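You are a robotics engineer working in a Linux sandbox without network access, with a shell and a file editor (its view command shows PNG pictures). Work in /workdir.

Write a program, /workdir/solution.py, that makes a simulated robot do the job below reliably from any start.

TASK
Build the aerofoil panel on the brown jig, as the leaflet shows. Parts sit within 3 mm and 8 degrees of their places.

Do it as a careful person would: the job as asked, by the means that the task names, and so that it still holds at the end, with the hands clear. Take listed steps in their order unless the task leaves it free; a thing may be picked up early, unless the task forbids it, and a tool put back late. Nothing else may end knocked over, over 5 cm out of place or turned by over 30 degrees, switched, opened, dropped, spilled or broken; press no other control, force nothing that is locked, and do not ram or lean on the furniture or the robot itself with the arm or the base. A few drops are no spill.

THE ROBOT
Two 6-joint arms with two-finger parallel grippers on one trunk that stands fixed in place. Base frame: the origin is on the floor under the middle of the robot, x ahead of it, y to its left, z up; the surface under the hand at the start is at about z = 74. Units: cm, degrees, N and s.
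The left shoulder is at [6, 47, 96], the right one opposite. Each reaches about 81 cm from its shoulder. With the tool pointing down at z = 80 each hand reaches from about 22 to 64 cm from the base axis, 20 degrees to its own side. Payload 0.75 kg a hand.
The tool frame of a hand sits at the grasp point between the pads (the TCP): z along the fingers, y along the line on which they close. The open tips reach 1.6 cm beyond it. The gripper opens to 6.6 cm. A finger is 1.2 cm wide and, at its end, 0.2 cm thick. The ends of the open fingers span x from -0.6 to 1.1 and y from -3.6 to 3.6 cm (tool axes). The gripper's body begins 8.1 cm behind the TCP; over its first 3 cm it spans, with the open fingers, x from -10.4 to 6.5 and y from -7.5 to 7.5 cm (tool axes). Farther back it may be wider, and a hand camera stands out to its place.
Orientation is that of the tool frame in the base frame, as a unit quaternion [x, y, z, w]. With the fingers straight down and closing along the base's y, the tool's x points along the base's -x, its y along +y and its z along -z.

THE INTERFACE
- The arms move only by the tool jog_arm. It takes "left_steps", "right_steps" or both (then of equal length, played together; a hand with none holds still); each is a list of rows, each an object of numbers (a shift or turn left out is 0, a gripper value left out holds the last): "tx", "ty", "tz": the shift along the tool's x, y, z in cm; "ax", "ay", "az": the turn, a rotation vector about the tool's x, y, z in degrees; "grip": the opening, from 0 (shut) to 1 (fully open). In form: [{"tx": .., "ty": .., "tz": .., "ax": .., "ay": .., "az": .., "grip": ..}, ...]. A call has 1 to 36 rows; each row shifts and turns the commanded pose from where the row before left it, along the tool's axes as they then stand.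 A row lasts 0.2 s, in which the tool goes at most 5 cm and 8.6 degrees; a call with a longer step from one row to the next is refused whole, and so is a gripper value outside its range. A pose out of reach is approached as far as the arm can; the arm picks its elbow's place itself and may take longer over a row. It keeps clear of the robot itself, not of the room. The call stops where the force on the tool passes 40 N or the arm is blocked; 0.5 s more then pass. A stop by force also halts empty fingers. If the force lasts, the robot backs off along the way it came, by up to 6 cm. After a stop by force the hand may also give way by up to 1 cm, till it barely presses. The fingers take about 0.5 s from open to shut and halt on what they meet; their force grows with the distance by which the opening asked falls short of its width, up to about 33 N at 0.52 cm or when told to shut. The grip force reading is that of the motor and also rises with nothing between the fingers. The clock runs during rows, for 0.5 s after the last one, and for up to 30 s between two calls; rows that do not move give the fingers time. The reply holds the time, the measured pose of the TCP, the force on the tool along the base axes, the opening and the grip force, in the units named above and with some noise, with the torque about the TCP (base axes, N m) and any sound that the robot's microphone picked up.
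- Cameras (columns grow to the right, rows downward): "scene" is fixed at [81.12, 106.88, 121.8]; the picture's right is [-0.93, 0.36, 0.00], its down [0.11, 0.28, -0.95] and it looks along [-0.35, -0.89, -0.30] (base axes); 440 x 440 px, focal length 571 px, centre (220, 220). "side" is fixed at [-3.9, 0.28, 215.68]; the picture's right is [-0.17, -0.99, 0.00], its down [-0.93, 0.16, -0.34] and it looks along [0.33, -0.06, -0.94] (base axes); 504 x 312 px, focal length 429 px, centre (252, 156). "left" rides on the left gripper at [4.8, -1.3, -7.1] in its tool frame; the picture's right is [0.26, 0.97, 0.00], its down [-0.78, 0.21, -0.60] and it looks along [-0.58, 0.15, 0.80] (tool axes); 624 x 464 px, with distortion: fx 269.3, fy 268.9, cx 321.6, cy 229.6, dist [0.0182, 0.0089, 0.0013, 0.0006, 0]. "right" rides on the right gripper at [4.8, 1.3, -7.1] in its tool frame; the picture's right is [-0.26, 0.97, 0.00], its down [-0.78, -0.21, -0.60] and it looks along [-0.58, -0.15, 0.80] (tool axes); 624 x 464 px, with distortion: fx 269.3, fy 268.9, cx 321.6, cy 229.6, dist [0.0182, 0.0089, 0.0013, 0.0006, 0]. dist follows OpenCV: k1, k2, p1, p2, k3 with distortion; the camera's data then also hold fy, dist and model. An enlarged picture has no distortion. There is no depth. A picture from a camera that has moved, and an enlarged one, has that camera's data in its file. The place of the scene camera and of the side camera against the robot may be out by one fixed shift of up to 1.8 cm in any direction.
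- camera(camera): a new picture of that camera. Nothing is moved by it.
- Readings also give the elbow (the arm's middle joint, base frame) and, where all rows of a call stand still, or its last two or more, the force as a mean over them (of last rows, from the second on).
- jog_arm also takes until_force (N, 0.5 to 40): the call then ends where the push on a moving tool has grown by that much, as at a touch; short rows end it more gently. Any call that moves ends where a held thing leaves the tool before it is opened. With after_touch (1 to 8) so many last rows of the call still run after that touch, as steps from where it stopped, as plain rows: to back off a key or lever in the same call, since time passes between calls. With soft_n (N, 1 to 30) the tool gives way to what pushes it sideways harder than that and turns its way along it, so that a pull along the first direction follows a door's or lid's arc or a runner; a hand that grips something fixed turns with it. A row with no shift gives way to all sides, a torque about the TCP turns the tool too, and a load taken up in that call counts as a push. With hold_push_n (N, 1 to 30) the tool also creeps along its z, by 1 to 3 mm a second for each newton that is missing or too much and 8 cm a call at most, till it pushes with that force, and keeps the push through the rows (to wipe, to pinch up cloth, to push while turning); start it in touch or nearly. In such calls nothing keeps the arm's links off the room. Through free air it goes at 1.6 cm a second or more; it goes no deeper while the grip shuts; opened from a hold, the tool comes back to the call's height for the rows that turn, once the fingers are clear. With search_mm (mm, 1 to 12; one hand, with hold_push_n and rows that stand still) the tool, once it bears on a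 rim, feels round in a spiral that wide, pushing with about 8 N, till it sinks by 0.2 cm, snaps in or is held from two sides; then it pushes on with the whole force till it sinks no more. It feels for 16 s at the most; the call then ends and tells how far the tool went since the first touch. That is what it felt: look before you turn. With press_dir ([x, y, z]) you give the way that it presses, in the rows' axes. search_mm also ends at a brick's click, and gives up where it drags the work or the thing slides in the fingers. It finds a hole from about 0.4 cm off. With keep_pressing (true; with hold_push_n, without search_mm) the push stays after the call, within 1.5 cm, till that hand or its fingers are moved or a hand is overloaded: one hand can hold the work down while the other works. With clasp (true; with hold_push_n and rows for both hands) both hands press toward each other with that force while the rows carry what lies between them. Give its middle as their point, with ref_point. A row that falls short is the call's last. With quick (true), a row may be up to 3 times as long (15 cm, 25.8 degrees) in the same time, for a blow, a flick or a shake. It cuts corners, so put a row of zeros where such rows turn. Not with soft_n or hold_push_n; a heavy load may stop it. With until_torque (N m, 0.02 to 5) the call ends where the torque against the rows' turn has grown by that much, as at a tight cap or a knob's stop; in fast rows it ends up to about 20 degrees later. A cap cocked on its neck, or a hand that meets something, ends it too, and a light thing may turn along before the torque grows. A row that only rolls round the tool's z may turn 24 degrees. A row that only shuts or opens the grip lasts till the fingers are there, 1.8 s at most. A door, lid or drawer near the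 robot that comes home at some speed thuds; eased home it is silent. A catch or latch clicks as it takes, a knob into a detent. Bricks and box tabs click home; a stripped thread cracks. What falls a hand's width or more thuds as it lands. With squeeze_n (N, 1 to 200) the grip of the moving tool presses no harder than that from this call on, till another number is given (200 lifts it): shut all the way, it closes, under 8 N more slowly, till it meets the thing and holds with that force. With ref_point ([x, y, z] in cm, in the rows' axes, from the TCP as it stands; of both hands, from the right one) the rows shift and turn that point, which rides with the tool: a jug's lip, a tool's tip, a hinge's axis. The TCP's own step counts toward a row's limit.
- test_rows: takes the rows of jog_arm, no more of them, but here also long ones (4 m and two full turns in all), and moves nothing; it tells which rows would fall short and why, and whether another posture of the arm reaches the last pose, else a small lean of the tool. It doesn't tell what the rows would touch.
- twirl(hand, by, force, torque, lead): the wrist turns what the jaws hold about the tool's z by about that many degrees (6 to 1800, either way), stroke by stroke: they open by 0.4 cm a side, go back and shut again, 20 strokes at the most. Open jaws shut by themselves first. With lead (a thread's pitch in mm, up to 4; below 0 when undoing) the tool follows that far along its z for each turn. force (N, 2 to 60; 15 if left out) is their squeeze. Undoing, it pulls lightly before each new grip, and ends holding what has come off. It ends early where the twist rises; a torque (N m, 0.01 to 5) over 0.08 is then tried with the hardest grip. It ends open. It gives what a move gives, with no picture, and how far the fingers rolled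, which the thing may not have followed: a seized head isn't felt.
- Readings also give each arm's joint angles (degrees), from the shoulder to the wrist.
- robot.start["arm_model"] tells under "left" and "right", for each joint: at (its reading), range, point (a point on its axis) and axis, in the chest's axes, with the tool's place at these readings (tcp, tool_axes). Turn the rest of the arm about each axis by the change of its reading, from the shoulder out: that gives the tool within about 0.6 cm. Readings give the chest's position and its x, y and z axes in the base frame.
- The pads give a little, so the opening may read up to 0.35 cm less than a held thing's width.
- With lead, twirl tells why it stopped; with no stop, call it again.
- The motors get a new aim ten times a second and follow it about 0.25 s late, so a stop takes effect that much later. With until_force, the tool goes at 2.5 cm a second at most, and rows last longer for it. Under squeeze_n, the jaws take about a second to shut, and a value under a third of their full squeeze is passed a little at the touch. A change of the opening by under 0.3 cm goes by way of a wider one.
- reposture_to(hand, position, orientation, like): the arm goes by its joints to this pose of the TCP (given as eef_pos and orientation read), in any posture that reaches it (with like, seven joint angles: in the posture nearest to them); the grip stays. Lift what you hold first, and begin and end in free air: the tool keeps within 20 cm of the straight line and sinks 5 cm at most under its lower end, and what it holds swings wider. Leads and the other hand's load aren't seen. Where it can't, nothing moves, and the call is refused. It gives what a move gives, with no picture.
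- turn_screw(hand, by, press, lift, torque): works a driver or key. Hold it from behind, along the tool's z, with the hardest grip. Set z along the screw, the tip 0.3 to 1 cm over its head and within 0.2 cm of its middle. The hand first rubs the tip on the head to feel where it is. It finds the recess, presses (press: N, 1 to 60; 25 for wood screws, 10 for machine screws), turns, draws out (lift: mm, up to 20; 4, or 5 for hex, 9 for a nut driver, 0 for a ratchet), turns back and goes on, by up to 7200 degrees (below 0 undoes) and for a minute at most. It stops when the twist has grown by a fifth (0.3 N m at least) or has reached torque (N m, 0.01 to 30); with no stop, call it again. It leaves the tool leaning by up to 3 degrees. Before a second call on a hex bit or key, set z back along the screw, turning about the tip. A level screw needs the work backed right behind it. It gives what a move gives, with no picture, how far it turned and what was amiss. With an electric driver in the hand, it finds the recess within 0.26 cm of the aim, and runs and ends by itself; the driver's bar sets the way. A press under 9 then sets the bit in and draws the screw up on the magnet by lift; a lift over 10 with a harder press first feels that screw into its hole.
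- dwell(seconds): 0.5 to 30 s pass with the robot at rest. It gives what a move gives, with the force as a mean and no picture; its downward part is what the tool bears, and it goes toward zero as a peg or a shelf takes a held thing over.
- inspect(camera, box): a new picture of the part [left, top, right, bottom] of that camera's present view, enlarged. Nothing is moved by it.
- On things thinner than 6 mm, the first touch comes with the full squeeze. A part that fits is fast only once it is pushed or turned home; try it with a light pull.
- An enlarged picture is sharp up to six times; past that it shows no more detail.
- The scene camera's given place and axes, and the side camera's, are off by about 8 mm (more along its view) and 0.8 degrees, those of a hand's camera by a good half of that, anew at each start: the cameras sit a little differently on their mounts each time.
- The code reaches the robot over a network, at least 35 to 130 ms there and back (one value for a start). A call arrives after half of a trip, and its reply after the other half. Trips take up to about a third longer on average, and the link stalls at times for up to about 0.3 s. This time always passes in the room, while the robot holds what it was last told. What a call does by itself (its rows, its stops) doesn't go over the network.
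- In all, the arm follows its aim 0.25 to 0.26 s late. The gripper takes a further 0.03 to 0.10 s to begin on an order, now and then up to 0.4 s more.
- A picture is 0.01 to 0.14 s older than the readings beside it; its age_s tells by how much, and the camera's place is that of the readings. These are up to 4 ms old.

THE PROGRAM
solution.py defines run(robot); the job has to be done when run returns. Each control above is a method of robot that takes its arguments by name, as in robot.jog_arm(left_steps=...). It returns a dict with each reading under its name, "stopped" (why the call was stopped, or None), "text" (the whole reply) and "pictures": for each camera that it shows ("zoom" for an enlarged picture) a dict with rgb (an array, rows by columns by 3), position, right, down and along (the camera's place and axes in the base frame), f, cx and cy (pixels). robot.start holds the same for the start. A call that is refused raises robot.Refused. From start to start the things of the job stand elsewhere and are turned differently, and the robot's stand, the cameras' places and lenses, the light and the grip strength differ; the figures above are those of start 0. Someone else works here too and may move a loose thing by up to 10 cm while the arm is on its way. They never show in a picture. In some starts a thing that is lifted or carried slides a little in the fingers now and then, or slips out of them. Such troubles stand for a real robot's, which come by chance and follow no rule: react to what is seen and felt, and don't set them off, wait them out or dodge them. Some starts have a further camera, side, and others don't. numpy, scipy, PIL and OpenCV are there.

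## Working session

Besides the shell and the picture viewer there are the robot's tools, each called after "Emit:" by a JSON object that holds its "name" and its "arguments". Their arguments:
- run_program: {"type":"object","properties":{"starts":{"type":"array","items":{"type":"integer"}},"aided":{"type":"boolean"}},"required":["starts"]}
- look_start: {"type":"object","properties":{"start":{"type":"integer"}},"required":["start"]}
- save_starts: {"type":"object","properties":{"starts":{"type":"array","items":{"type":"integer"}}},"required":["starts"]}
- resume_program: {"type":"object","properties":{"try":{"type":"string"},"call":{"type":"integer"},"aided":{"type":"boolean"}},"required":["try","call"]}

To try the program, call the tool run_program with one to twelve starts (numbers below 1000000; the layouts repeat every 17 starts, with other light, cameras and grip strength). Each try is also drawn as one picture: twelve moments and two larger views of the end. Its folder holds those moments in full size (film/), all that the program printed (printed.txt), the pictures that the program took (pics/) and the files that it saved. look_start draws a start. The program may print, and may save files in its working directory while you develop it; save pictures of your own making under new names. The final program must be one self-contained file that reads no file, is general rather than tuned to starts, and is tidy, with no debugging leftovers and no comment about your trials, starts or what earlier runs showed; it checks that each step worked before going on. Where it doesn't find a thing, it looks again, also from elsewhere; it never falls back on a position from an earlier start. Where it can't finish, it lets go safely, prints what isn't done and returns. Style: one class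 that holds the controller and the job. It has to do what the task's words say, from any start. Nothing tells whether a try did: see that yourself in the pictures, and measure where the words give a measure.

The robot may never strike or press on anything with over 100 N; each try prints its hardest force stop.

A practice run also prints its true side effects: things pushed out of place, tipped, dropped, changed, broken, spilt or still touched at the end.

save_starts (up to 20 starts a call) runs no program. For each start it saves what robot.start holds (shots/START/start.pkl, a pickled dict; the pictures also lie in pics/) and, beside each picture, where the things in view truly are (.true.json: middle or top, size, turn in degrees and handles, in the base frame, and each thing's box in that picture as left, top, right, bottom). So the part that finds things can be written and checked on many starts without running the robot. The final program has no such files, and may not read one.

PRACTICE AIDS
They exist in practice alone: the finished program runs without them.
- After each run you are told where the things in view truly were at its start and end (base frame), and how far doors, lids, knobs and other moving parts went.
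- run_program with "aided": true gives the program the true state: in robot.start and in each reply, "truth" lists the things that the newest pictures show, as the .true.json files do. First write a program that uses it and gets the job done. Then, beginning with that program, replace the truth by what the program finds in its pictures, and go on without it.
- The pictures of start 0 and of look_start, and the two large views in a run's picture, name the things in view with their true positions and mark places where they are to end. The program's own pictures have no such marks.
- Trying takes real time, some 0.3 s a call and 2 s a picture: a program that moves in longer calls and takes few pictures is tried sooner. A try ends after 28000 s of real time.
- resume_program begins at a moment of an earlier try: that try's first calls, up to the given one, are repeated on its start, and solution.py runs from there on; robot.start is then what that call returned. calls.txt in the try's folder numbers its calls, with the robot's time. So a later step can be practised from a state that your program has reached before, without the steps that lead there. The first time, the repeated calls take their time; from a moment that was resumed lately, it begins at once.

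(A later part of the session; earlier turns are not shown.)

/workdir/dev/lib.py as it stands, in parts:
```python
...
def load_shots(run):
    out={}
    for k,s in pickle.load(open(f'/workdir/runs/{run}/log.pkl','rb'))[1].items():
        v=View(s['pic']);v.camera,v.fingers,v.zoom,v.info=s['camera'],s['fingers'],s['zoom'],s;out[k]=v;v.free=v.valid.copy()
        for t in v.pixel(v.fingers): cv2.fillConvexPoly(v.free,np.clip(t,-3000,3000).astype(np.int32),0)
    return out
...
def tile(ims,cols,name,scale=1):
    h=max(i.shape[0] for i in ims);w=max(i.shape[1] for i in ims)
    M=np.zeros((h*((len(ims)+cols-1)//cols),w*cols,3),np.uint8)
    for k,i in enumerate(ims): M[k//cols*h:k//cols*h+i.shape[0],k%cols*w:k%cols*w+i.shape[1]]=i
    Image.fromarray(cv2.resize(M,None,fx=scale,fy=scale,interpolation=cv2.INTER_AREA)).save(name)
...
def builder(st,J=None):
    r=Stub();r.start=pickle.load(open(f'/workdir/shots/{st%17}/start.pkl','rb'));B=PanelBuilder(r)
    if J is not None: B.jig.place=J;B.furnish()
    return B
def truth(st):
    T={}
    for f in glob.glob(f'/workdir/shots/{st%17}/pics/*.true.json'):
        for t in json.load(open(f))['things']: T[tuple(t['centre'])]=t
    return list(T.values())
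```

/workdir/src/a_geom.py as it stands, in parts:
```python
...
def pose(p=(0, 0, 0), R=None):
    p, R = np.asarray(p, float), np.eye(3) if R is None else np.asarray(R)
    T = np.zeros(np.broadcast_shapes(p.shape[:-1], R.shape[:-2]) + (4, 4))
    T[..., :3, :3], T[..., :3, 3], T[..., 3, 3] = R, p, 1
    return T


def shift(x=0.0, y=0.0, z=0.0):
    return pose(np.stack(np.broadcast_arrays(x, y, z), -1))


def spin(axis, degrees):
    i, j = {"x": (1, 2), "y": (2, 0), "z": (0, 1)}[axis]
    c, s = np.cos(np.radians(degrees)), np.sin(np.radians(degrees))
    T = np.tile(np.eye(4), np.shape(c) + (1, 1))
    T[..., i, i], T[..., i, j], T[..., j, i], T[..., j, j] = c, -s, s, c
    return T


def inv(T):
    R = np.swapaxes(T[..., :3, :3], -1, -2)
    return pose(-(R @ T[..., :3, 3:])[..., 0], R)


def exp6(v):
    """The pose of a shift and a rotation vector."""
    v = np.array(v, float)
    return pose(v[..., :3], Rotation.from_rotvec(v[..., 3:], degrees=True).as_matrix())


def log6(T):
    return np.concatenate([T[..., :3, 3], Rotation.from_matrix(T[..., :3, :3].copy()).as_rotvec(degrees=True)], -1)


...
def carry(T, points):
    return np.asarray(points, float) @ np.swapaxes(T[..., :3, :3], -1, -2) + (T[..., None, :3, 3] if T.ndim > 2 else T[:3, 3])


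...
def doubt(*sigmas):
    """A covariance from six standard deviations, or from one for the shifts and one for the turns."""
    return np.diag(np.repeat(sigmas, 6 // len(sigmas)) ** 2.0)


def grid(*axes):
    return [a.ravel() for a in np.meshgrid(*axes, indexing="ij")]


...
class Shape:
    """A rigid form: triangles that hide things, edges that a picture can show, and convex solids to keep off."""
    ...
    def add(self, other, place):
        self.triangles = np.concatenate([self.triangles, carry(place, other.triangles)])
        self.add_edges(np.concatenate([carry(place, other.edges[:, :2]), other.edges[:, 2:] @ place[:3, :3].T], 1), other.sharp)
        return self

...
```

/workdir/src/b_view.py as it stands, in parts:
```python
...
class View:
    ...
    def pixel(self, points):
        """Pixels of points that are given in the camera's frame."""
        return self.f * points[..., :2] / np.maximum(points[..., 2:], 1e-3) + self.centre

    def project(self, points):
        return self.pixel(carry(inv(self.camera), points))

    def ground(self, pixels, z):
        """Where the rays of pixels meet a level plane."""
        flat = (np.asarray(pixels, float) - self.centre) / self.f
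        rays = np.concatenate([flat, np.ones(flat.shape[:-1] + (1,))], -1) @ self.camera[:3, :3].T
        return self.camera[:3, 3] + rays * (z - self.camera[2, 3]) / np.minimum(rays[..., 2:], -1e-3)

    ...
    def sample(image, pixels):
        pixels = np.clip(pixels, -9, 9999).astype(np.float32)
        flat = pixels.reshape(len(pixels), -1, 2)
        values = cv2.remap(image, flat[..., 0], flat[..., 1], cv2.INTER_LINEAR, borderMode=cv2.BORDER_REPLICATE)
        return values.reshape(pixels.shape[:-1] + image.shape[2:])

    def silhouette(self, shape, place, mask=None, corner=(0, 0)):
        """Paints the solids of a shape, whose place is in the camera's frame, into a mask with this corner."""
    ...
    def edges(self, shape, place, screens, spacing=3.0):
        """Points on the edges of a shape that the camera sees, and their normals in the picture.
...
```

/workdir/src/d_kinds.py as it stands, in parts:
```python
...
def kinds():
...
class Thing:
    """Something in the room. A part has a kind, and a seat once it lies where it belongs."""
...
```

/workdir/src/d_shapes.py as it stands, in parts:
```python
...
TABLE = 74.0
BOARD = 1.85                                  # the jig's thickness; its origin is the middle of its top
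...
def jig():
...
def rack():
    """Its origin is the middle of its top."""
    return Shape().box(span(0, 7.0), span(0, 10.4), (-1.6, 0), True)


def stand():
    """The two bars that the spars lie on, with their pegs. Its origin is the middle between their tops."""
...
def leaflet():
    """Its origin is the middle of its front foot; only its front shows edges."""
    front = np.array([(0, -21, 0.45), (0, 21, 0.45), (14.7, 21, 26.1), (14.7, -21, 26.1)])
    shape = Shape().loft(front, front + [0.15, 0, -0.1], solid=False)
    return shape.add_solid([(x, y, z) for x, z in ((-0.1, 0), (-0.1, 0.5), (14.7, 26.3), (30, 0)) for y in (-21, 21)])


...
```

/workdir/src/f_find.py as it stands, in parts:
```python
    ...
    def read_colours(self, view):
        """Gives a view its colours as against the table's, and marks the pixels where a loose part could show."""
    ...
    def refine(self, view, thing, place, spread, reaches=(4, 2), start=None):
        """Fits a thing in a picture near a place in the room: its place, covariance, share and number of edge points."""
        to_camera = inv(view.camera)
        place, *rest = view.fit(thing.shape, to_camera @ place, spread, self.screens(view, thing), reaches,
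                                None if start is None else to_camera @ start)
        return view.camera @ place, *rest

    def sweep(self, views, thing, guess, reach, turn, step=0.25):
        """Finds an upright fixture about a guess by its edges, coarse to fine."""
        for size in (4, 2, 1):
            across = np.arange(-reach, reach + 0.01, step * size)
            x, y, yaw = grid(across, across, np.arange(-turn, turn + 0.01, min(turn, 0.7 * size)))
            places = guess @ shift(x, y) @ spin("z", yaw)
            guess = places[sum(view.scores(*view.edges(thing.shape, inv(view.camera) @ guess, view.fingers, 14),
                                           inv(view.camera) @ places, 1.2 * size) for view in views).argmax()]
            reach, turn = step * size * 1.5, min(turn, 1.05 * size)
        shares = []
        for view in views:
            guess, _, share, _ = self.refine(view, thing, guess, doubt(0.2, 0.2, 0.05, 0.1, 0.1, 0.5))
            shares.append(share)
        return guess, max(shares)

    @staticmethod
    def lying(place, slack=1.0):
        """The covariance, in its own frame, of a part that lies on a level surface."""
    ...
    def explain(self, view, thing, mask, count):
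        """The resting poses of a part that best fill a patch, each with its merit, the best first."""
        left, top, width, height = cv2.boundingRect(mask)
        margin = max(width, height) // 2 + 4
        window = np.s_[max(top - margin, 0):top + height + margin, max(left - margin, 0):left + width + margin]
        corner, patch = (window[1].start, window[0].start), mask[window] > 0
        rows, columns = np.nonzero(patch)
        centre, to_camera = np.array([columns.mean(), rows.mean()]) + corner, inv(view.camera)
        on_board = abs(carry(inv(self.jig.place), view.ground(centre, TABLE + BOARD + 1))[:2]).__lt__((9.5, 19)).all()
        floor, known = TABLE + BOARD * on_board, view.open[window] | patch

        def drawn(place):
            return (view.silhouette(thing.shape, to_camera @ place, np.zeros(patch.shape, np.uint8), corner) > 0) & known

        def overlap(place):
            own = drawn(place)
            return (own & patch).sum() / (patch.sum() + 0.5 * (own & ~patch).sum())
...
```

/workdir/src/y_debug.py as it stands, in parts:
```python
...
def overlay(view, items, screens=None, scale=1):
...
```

```bash
cd /workdir; sed -n 725,744p runs/013_start0/solution.py; python - <<'E'
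import pickle,numpy as np
np.set_printoptions(precision=2,suppress=True,linewidth=200)
log,out=pickle.load(open('runs/013_start0/log.pkl','rb'))
for m in 'ABC':
    print(m,[len(h) for mm,h,d in out if mm==m])
for mm,h,d in out[:3]+out[21:23]:
    print(mm); print(np.array(h+d))
print(log[-1])
E
```

```text
        self.shots[name] = dict(pic=pic, camera=view.camera, fingers=view.fingers, zoom=view.zoom, tools={a.name: a.tool() for a in self.arms}, widths={a.name: a.width for a in self.arms}, arm=arm.name, jig=self.jig.place)
        Image.fromarray(pic['rgb']).save(name + '.png')
        return view


BAND = np.array([.33, .7, .33, .12, .12, .12])


class Exp2(Exp):
    def drive(self, arm, aims, rest=0, width=None, **o):
        q0, path = arm.q.copy(), np.r_[[arm.aim], np.reshape(aims, (-1, 6))]
        r = super().drive(arm, aims, rest, width, **o)
        s = getattr(arm, 'slack', np.zeros(6))
        for d in np.diff(path, axis=0):
            s = np.clip(s + d, -BAND, BAND)
        arm.slack = s
        return r

    def sag(self, arm, q):
        return np.array([0, -0.65, 0.4, 0, -.35, 0.0])
A [6, 14, 10, 14, 14, 8, 6, 5, 5, 9, 8, 14, 10, 9]
B [6, 14, 14, 14, 14, 14, 7, 14, 14, 14, 14, 14, 10, 10]
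C [14, 14, 14, 11, 14, 14, 14, 12, 14, 6, 14, 14, 14, 14]
A
[[-0.29  0.15 -0.26 -0.32  0.17  0.03]
 [ 0.08  0.28  0.41  0.75 -0.47  0.43]
 [-0.09 -0.09  0.31  0.04  0.14 -0.33]
 [ 0.09 -0.1  -0.04 -0.34 -0.28  0.12]
 [-0.07  0.   -0.18  0.05  0.22  0.04]
 [-0.02  0.03 -0.14  0.2   0.09 -0.03]
 [-0.08 -0.07  0.03 -0.01  0.34 -0.1 ]
 [-0.09 -0.01  0.29 -0.02  0.25  0.07]
 [-0.1  -0.07  0.47  0.    0.34 -0.02]
 [-0.1  -0.09  0.69 -0.08  0.34  0.01]]
A
[[-0.42  0.18 -0.23 -0.19  0.4   0.41]
 [-0.05 -0.02  0.1  -0.12 -0.13  0.17]
 [ 0.12  0.04  0.38  0.27 -0.3  -0.32]
 [ 0.08  0.14  0.18  0.46 -0.04 -0.15]
 [-0.08 -0.12 -0.21 -0.2   0.11  0.15]
 [ 0.   -0.05 -0.   -0.13  0.15 -0.15]
 [ 0.07  0.07 -0.07  0.08 -0.26  0.43]
 [-0.01 -0.06 -0.13  0.06  0.09 -0.13]
 [-0.03 -0.12 -0.05 -0.17  0.2  -0.34]
 [ 0.09 -0.02  0.07 -0.17 -0.37 -0.03]
 [ 0.01  0.11 -0.01  0.25 -0.13  0.16]
 [-0.1   0.05  0.06 -0.21  0.3   0.12]
 [-0.    0.1   0.13  0.03  0.01  0.11]
 [ 0.01  0.1   0.08  0.12 -0.15  0.15]
 [-0.05 -0.15 -0.12  0.03  0.25 -0.32]
 [-0.07 -0.19  0.11  0.04  0.3  -0.49]
 [-0.15 -0.23  0.18 -0.09  0.51 -0.54]
 [-0.14 -0.3   0.36 -0.11  0.55 -0.58]]
A
[[-0.09 -0.13 -0.28 -0.06  0.31 -0.09]
 [ 0.09 -0.05  0.14 -0.11 -0.04 -0.24]
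 [ 0.1  -0.02  0.02  0.   -0.32  0.27]
 [-0.05 -0.11 -0.09  0.02  0.2  -0.17]
 [ 0.09 -0.09  0.09 -0.14 -0.3  -0.15]
 [ 0.01  0.04  0.08  0.22  0.11 -0.1 ]
 [ 0.02  0.04 -0.01  0.13 -0.06  0.23]
 [-0.03 -0.08 -0.06 -0.23  0.06  0.09]
 [-0.03 -0.09 -0.04 -0.24  0.07 -0.03]
 [ 0.01  0.01 -0.03  0.18 -0.06 -0.17]
 [-0.    0.02 -0.03  0.18 -0.06 -0.16]
 [-0.06 -0.03 -0.06  0.13  0.17 -0.39]
 [-0.07 -0.01  0.04 -0.01  0.27 -0.31]
 [-0.08 -0.    0.15 -0.19  0.38 -0.31]]
A
[[ 0.05 -0.28 -0.11 -0.    0.42 -0.08]
 [ 0.23  0.05  0.26  0.39 -0.46 -0.29]
 [ 0.01  0.01  0.06 -0.1  -0.29 -0.02]
 [-0.15  0.09  0.01  0.01  0.32  0.05]
 [-0.03 -0.01 -0.06 -0.15 -0.1   0.23]
 [-0.07 -0.11 -0.08 -0.31  0.02  0.34]
 [-0.12 -0.15 -0.13 -0.43  0.16  0.43]
 [-0.2  -0.23 -0.16 -0.61  0.43  0.43]
 [-0.26 -0.3  -0.19 -0.8   0.7   0.37]]
A
[[-0.37  0.16 -0.15 -0.08  0.23  0.41]
 [-0.08  0.11  0.15  0.07 -0.04  0.26]
 [ 0.08  0.02  0.09  0.33 -0.16 -0.13]
 [ 0.06 -0.17 -0.02 -0.27 -0.08 -0.11]
 [ 0.03 -0.02  0.02  0.07 -0.08 -0.1 ]
 [-0.04  0.07  0.    0.1   0.04 -0.03]
 [-0.1   0.07  0.08  0.02  0.19  0.17]
 [-0.17  0.03  0.06 -0.1   0.38  0.2 ]
 [-0.11  0.08  0.22 -0.11  0.37  0.19]]
{'arm': 'right', 'tag': '', 'q0': array([ 30.85,  45.47,  65.02,  26.8 ,  57.38, -72.4 ]), 'a0': array([ 30.59,  44.47,  65.94,  27.41,  56.42, -73.07]), 'q': array([ 30.83,  45.46,  65.04,  26.98,  56.92, -72.69]), 'aim': array([ 30.59,  44.67,  66.07,  27.51,  56.13, -73.25]), 'force': array([0.5, 1.5, 0.1]), 't': 650.2, 'n': 1, 'rest': 0}
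```

```bash
cd /workdir; python - <<'E'
import re
s=open('src/f_find.py').read()
a=s.index('    def sweep(self'); b=s.index('    @staticmethod\n    def lying')
new='''    def climb(self, score, places, steps, rounds=8):
        """The best pose that random steps, ever shorter, reach from many guesses, and its score."""
        for k in range(rounds):
            places = places[np.argsort(-score(places))[:20]]
            moves = self.random.normal(size=(30 * len(places), 6)) * steps * 0.7 ** k
            places = np.r_[places, np.repeat(places, 30, 0) @ exp6(moves * (self.random.random(moves.shape) < 0.6))]
        scores = score(places)
        return places[scores.argmax()], scores.max()

    @staticmethod
    def contrast(views, masks, inside, outside):
        """A score for poses: how much more of the masks lies under some points than under others."""
        images = [np.dstack([cv2.GaussianBlur((mask & (view.free > 0)).astype(np.float32), (0, 0), 1.0), view.free])
                  for view, mask in zip(views, masks)]

        def share(places, points):
            hits, seen = np.moveaxis(sum(view.sample(image, view.pixel(carry(inv(view.camera) @ places, points)))
                                         for view, image in zip(views, images)).sum(1), -1, 0)
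            return hits / (seen + 0.1 * len(points))

        return lambda places: share(places, inside) - sum(share(places, points) for points in outside) / len(outside)

    def find_leaflet(self, views):
        """Finds the leaflet by the step from table to paper along its foot and its sides."""
        def rim(offsets):
            u, d = grid(np.linspace(0, 1, 12), offsets)
            up, across = np.r_[d, 1 + 8 * u, 1 + 8 * u], np.r_[40 * u - 20, d - 21, 21 - d]
            return np.c_[up / 2, across, 0.45 + up * 0.87]

        paper = [abs(view.colours[0]) + 0.3 * np.maximum(view.colours[2], 0) > 0.06 for view in views]
        x, y, yaw = grid(np.arange(10, 26.0), np.arange(-10, 11, 2), np.arange(-12, 13, 3))
        self.leaflet.place, _ = self.climb(self.contrast(views, paper, rim([0.25, 0.8, 1.6]), [rim([-0.25, -0.8, -1.6])]),
                                           self.jig.place @ shift(x, y, -BOARD) @ spin("z", yaw), [0.6, 1.2, 0, 0, 0, 2])

    def find_rack(self, views):
        """Finds the rack by the edges of the ribs in it, and tells the dark end ribs from the others."""
        plywood, lanes = self.kinds["plywood rib"], shift(y=2.6 * (np.arange(8) - 3.5))
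        full = Shape().add(self.rack.shape, np.eye(4))
        for lane in lanes:
            full.add(plywood.shape, lane)
        place = self.jig.place @ shift(-1.5, 33, 1.6 - BOARD)
        for size in (1.0, 0.3):
            outlines = [view.edges(full, inv(view.camera) @ place, view.fingers, 14) for view in views]
            x, y, yaw = size * np.array(grid(np.arange(-4, 4.1, 0.8), np.arange(-4, 4.1, 0.4), np.arange(-6, 7, 3)))
            place, _ = self.climb(lambda places: sum(view.scores(*outline, inv(view.camera) @ places, 1.2 + size)
                                                     for view, outline in zip(views, outlines)),
                                  place @ shift(x, y) @ spin("z", yaw), size * np.array([0.4, 0.2, 0.1, 0, 0, 1.5]), 5)
        shares = []
        for view in views:
            place, _, share, _ = self.refine(view, Thing(full), place, doubt(0.2, 0.2, 0.1, 0.2, 0.2, 0.5))
            shares.append(share)
        if max(shares) < 0.45:
            return False
        self.rack.place, view = place, views[-1]
        face = [(x, 0.25 * np.sign((inv(place) @ view.camera)[1, 3]), z) for x, z in ((-5, 2.1), (-4.4, 2.1), (-2, 2.1), (-1, 2.05), (0.5, 1.9))]
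        warmth = np.median(view.sample(view.colours[0], view.project(carry(place @ lanes, face))), 1)
        for lane, rank in zip(lanes, warmth.argsort().argsort()):
            kind = self.kinds["end rib"] if rank < 2 else plywood
            self.things.append(Thing(kind.shape, place @ lane, kind))
        self.dbg = shares, warmth
        return True

    def find_bars(self, views, kind):
        """The poses and merits of the long parts of a kind that show in some pictures."""
        masks = [kind.colour(*view.colours) & view.open & ~view.board for view in views]
        along = np.linspace(-17.2, 17.2, 40)
        axis, found = np.c_[0 * along, along, 0 * along], []
        ends = [np.array([(0, end * y, 0) for y in (17.9, 18.2, 18.6)]) for end in (-1, 1)]
        for _ in range(2):
            spots = np.concatenate([view.ground(np.argwhere(mask)[:, ::-1], TABLE + 1) for view, mask in zip(views, masks)])
            if len(spots) < 300:
                break
            a, b = spots[self.random.integers(len(spots), size=(2, 4000))]
            guesses = (pose(a) @ spin("z", np.degrees(np.arctan2(*(b - a).T[1::-1])) % 180 - 90)
                       @ shift(0, self.random.uniform(-12, 12, len(a)), self.random.uniform(-0.6, 0.6, len(a))))
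            score = self.contrast(views, masks, axis, [axis[::2] + [0.9, 0, 0], axis[::2] - [0.9, 0, 0], *ends])
            place, merit = self.climb(lambda places: score(places) - np.maximum(0, TABLE + 0.3 - carry(places, axis[[0, -1]])[..., 2]).sum(1),
                                      guesses, [0.3, 3, 0.5, 1.5, 0, 1], 10)
            if merit < 0.45:
                break
            thing, spread = Thing(kind.shape, place, kind), doubt(0.2, 0.4, 0.4, 1.2, 12 * (kind.name == "spruce spar") + 0.1, 0.5)
            for view, mask in zip(views, masks):
                thing.place, spread, share, _ = self.refine(view, thing, thing.place, spread + doubt(0.06, 0.1))
                thing.merit = max(thing.merit, merit + share)
                mask &= cv2.dilate(view.silhouette(kind.shape, inv(view.camera) @ thing.place), np.ones((7, 7), np.uint8)) == 0
            found.append(thing)
        return found

'''
s=s[:a]+new+s[b:]
s=s.replace("on_board = abs(carry(inv(self.jig.place), view.ground(centre, TABLE + BOARD + 1))[:2]).__lt__((9.5, 19)).all()","on_board = (abs(carry(inv(self.jig.place), view.ground(centre, TABLE + BOARD + 1))[:2]) < (9.5, 19)).all()")
open('src/f_find.py','w').write(s)
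E
cat > dev/d3.py <<'E'
from lib import *
ims=[]
for st in map(int,sys.argv[1:]):
    V=load_shots(f'015_start{st}');B=builder(st,V['a0'].info['jig']);J=B.jig.place
    t=time.time()
    B.stand.place=J@shift(-17.3,0,-.65)
    for k in 'a0 b0 b1 b2 a5 b3'.split(): B.read_colours(V[k])
    B.find_leaflet([V['a0'],V['b0']]);print(st,'leaflet',log6(inv(J)@B.leaflet.place)[[0,1,5]],round(time.time()-t,1),end=' ');t=time.time()
    ok=B.find_rack([V['b1'],V['b2']]);print('rack',ok,ok and log6(inv(J)@B.rack.place),np.array(B.dbg[0]),B.dbg[1],round(time.time()-t,1));t=time.time()
    tr=[x for x in truth(st) if 'spar' in x['name'] or 'tube' in x['name']]
    for n in('spruce spar','carbon tube'):
        for th in B.find_bars([V['a5'],V['b3']],B.kinds[n]):
            B.things.append(th);x=min(tr,key=lambda x:np.linalg.norm(x['centre']-th.place[:3,3]))
            print('    ',n,round(th.merit,2),log6(inv(J)@th.place),th.place[:3,3]-x['centre'],x['yaw'],round(time.time()-t,1))
    for k in 'a0 b2 a5'.split():
        v=V[k];ims.append(overlay(v,[(t.shape,inv(v.camera)@t.place) for t in B.things[2:]])[:300])
tile(ims[:15],3,'../tmp/m.png')
E
cd dev; python d3.py 1 2 4 5 8 10 12 15
```

```text
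1 leaflet [13.6  -3.55  4.39] 0.4 rack True [-1.3  32.96 -0.05 -0.08  0.03  0.13] [0.79 0.81] [ 0.25 -0.36  0.26  0.26  0.25 -0.37  0.27  0.25] 1.6
     spruce spar 1.93 [-12.03   4.16  -1.08   0.02  -1.32  -1.95] [-0.28 -0.17 -0.33] -93.0 0.2
     spruce spar 1.92 [-22.7   -3.38  -1.67  -1.23   1.02   0.29] [-0.44  0.08 -0.22] -90.0 0.2
     carbon tube 1.76 [-17.04   0.11  -0.55  -0.28  -0.01  -0.06] [-0.39  0.08 -0.3 ] -90.0 0.5
2 leaflet [16.41  5.8  -6.34] 0.3 rack True [-1.52 32.93 -0.11 -0.14  0.05  0.05] [0.79 0.8 ] [ 0.28 -0.33  0.29  0.28  0.27 -0.38  0.3   0.21] 1.4
     spruce spar 1.95 [-12.19  -0.63  -1.47  -0.28  -1.41  -0.86] [-0.5   0.27 -0.02] -91.0 0.2
     spruce spar 1.8 [-20.7    0.42   1.94   2.16  19.55   0.62] [-1.    0.8   2.19] -90.0 0.2
     carbon tube 1.77 [-17.08  -0.14  -0.57   0.92   0.     0.16] [-0.49  0.25 -0.32] -90.0 0.4
     carbon tube 0.95 [  5.07  30.94  -0.34  -3.46   1.84 -54.91] [16.69 31.88  1.11] -91.0 0.4
4 leaflet [18.84  2.7   5.66] 0.3 rack True [-1.54 33.   -0.26  0.1   0.2  -0.06] [0.74 0.76] [ 0.3  -0.29  0.29  0.29  0.29 -0.34  0.3   0.26] 1.3
     spruce spar 1.93 [-22.56   0.    -1.55   2.62  -2.81  -0.12] [ 0.35 -0.12 -0.1 ] -90.0 0.2
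     spruce spar 1.77 [-14.13  -0.09  -0.2    1.25  -0.85   0.41] [0.28 0.01 0.05] -90.0 0.2
     carbon tube 1.78 [-16.98  -0.1   -0.5    1.83   0.     0.44] [ 0.33 -0.01 -0.25] -90.0 0.5
     carbon tube 1.44 [-26.05  -3.37  -0.01   1.03  -0.01  -0.15] [-3.13 -3.49  1.44] -90.0 0.5
5 leaflet [15.15 -5.72  6.06] 0.3 rack True [-1.62 33.   -0.3   0.12 -0.04 -0.02] [0.78 0.81] [ 0.27 -0.34  0.29  0.29  0.27 -0.36  0.3   0.25] 1.4
     spruce spar 1.95 [-11.67   0.29  -1.52  -0.7   -1.68   0.59] [ 0.11  0.2  -0.07] -89.0 0.2
     spruce spar 1.86 [-20.94  -0.21  -0.29   2.16   4.24  -3.63] [ 0.04 -0.01 -0.04] -94.0 0.2
     carbon tube 1.74 [-17.05   0.22  -0.42  -2.25  -0.03  -0.59] [ 0.13  0.42 -0.17] -90.0 0.5
     carbon tube 0.68 [-30.93  26.24  -0.75   0.02   0.01  17.77] [-9.97 26.43 -0.5 ] -94.0 0.5
8 leaflet [19.33  0.11  9.43] 0.3 rack True [-1.77 33.04 -0.37  0.14  0.18 -0.1 ] [0.73 0.78] [ 0.28 -0.29  0.3   0.29  0.28 -0.32  0.3   0.28] 1.4
     spruce spar 1.83 [-20.17  -0.12  -0.3    1.04   6.77   0.28] [ 0.26  0.43 -0.05] -90.0 0.2
     spruce spar 1.68 [-14.12  -0.03  -0.21  -0.38  -1.33  -0.07] [0.31 0.55 0.04] -90.0 0.2
     carbon tube 1.63 [-16.72  -7.86  -1.28  -0.03   0.     0.03] [ 0.66 -7.29 -1.03] -90.0 0.5
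     carbon tube 0.92 [  5.55  32.24  -0.91   0.21  -0.11 -57.54] [19.78 32.95 -0.66] -90.0 0.5
10 leaflet [14.25 -4.16 -6.5 ] 0.3 rack True [-1.65 33.09 -0.31  0.38 -0.12 -0.05] [0.77 0.8 ] [ 0.28 -0.3   0.29  0.28  0.27 -0.38  0.3   0.26] 1.3
     spruce spar 1.9 [-21.31  -0.22  -0.73   3.11   0.69  -5.54] [-0.5  -0.07 -0.08] -96.0 0.2
     spruce spar 1.83 [-14.14  -0.31  -0.42   3.26  -0.5    1.16] [-0.42 -0.27 -0.17] -90.0 0.2
     carbon tube 1.71 [-17.05  -0.22  -0.56   2.69   0.03   0.69] [-0.43 -0.18 -0.31] -90.0 0.4
12 leaflet [15.4  -2.    8.31] 0.3 rack True [-1.29 32.97 -0.04  0.05 -0.    0.01] [0.68 0.71] [ 0.27 -0.29  0.29  0.28  0.28 -0.31  0.3   0.28] 1.4
     spruce spar 1.91 [-12.65   7.59  -0.54   0.14  -0.5   -4.61] [-0.01  4.27  0.11] -96.0 0.2
     spruce spar 1.85 [-20.26   0.24  -0.05  -2.53   1.15  -0.4 ] [-0.04  0.33  0.2 ] -90.0 0.2
     carbon tube 1.72 [-17.09  -0.17  -0.45   2.35   0.02   0.59] [ 0.04 -0.04 -0.2 ] -90.0 0.5
     carbon tube 0.97 [  5.23  32.14  -0.66  -0.33   0.18 -57.12] [17.56 29.04 -0.01] -96.0 0.5
15 leaflet [15.68  8.62 -2.54] 0.3 rack True [-1.4  32.92 -0.07 -0.08  0.06  0.09] [0.72 0.77] [ 0.26 -0.32  0.28  0.27  0.26 -0.37  0.28  0.26] 1.5
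     spruce spar 1.82 [-13.98   0.01  -0.57   0.85  -2.6    0.34] [ 0.51  0.1  -0.32] -90.0 0.2
     spruce spar 1.82 [-20.18  -0.12  -0.23   2.04   5.     0.53] [ 0.31 -0.04  0.02] -90.0 0.2
     carbon tube 1.69 [-16.96  -0.04  -0.54   1.55  -0.02   0.49] [ 0.43  0.05 -0.29] -90.0 0.5
     carbon tube 1.02 [  6.83  32.55  -0.15   0.9   -0.47 -52.46] [21.23 32.71  0.1 ] -90.0 0.5
```

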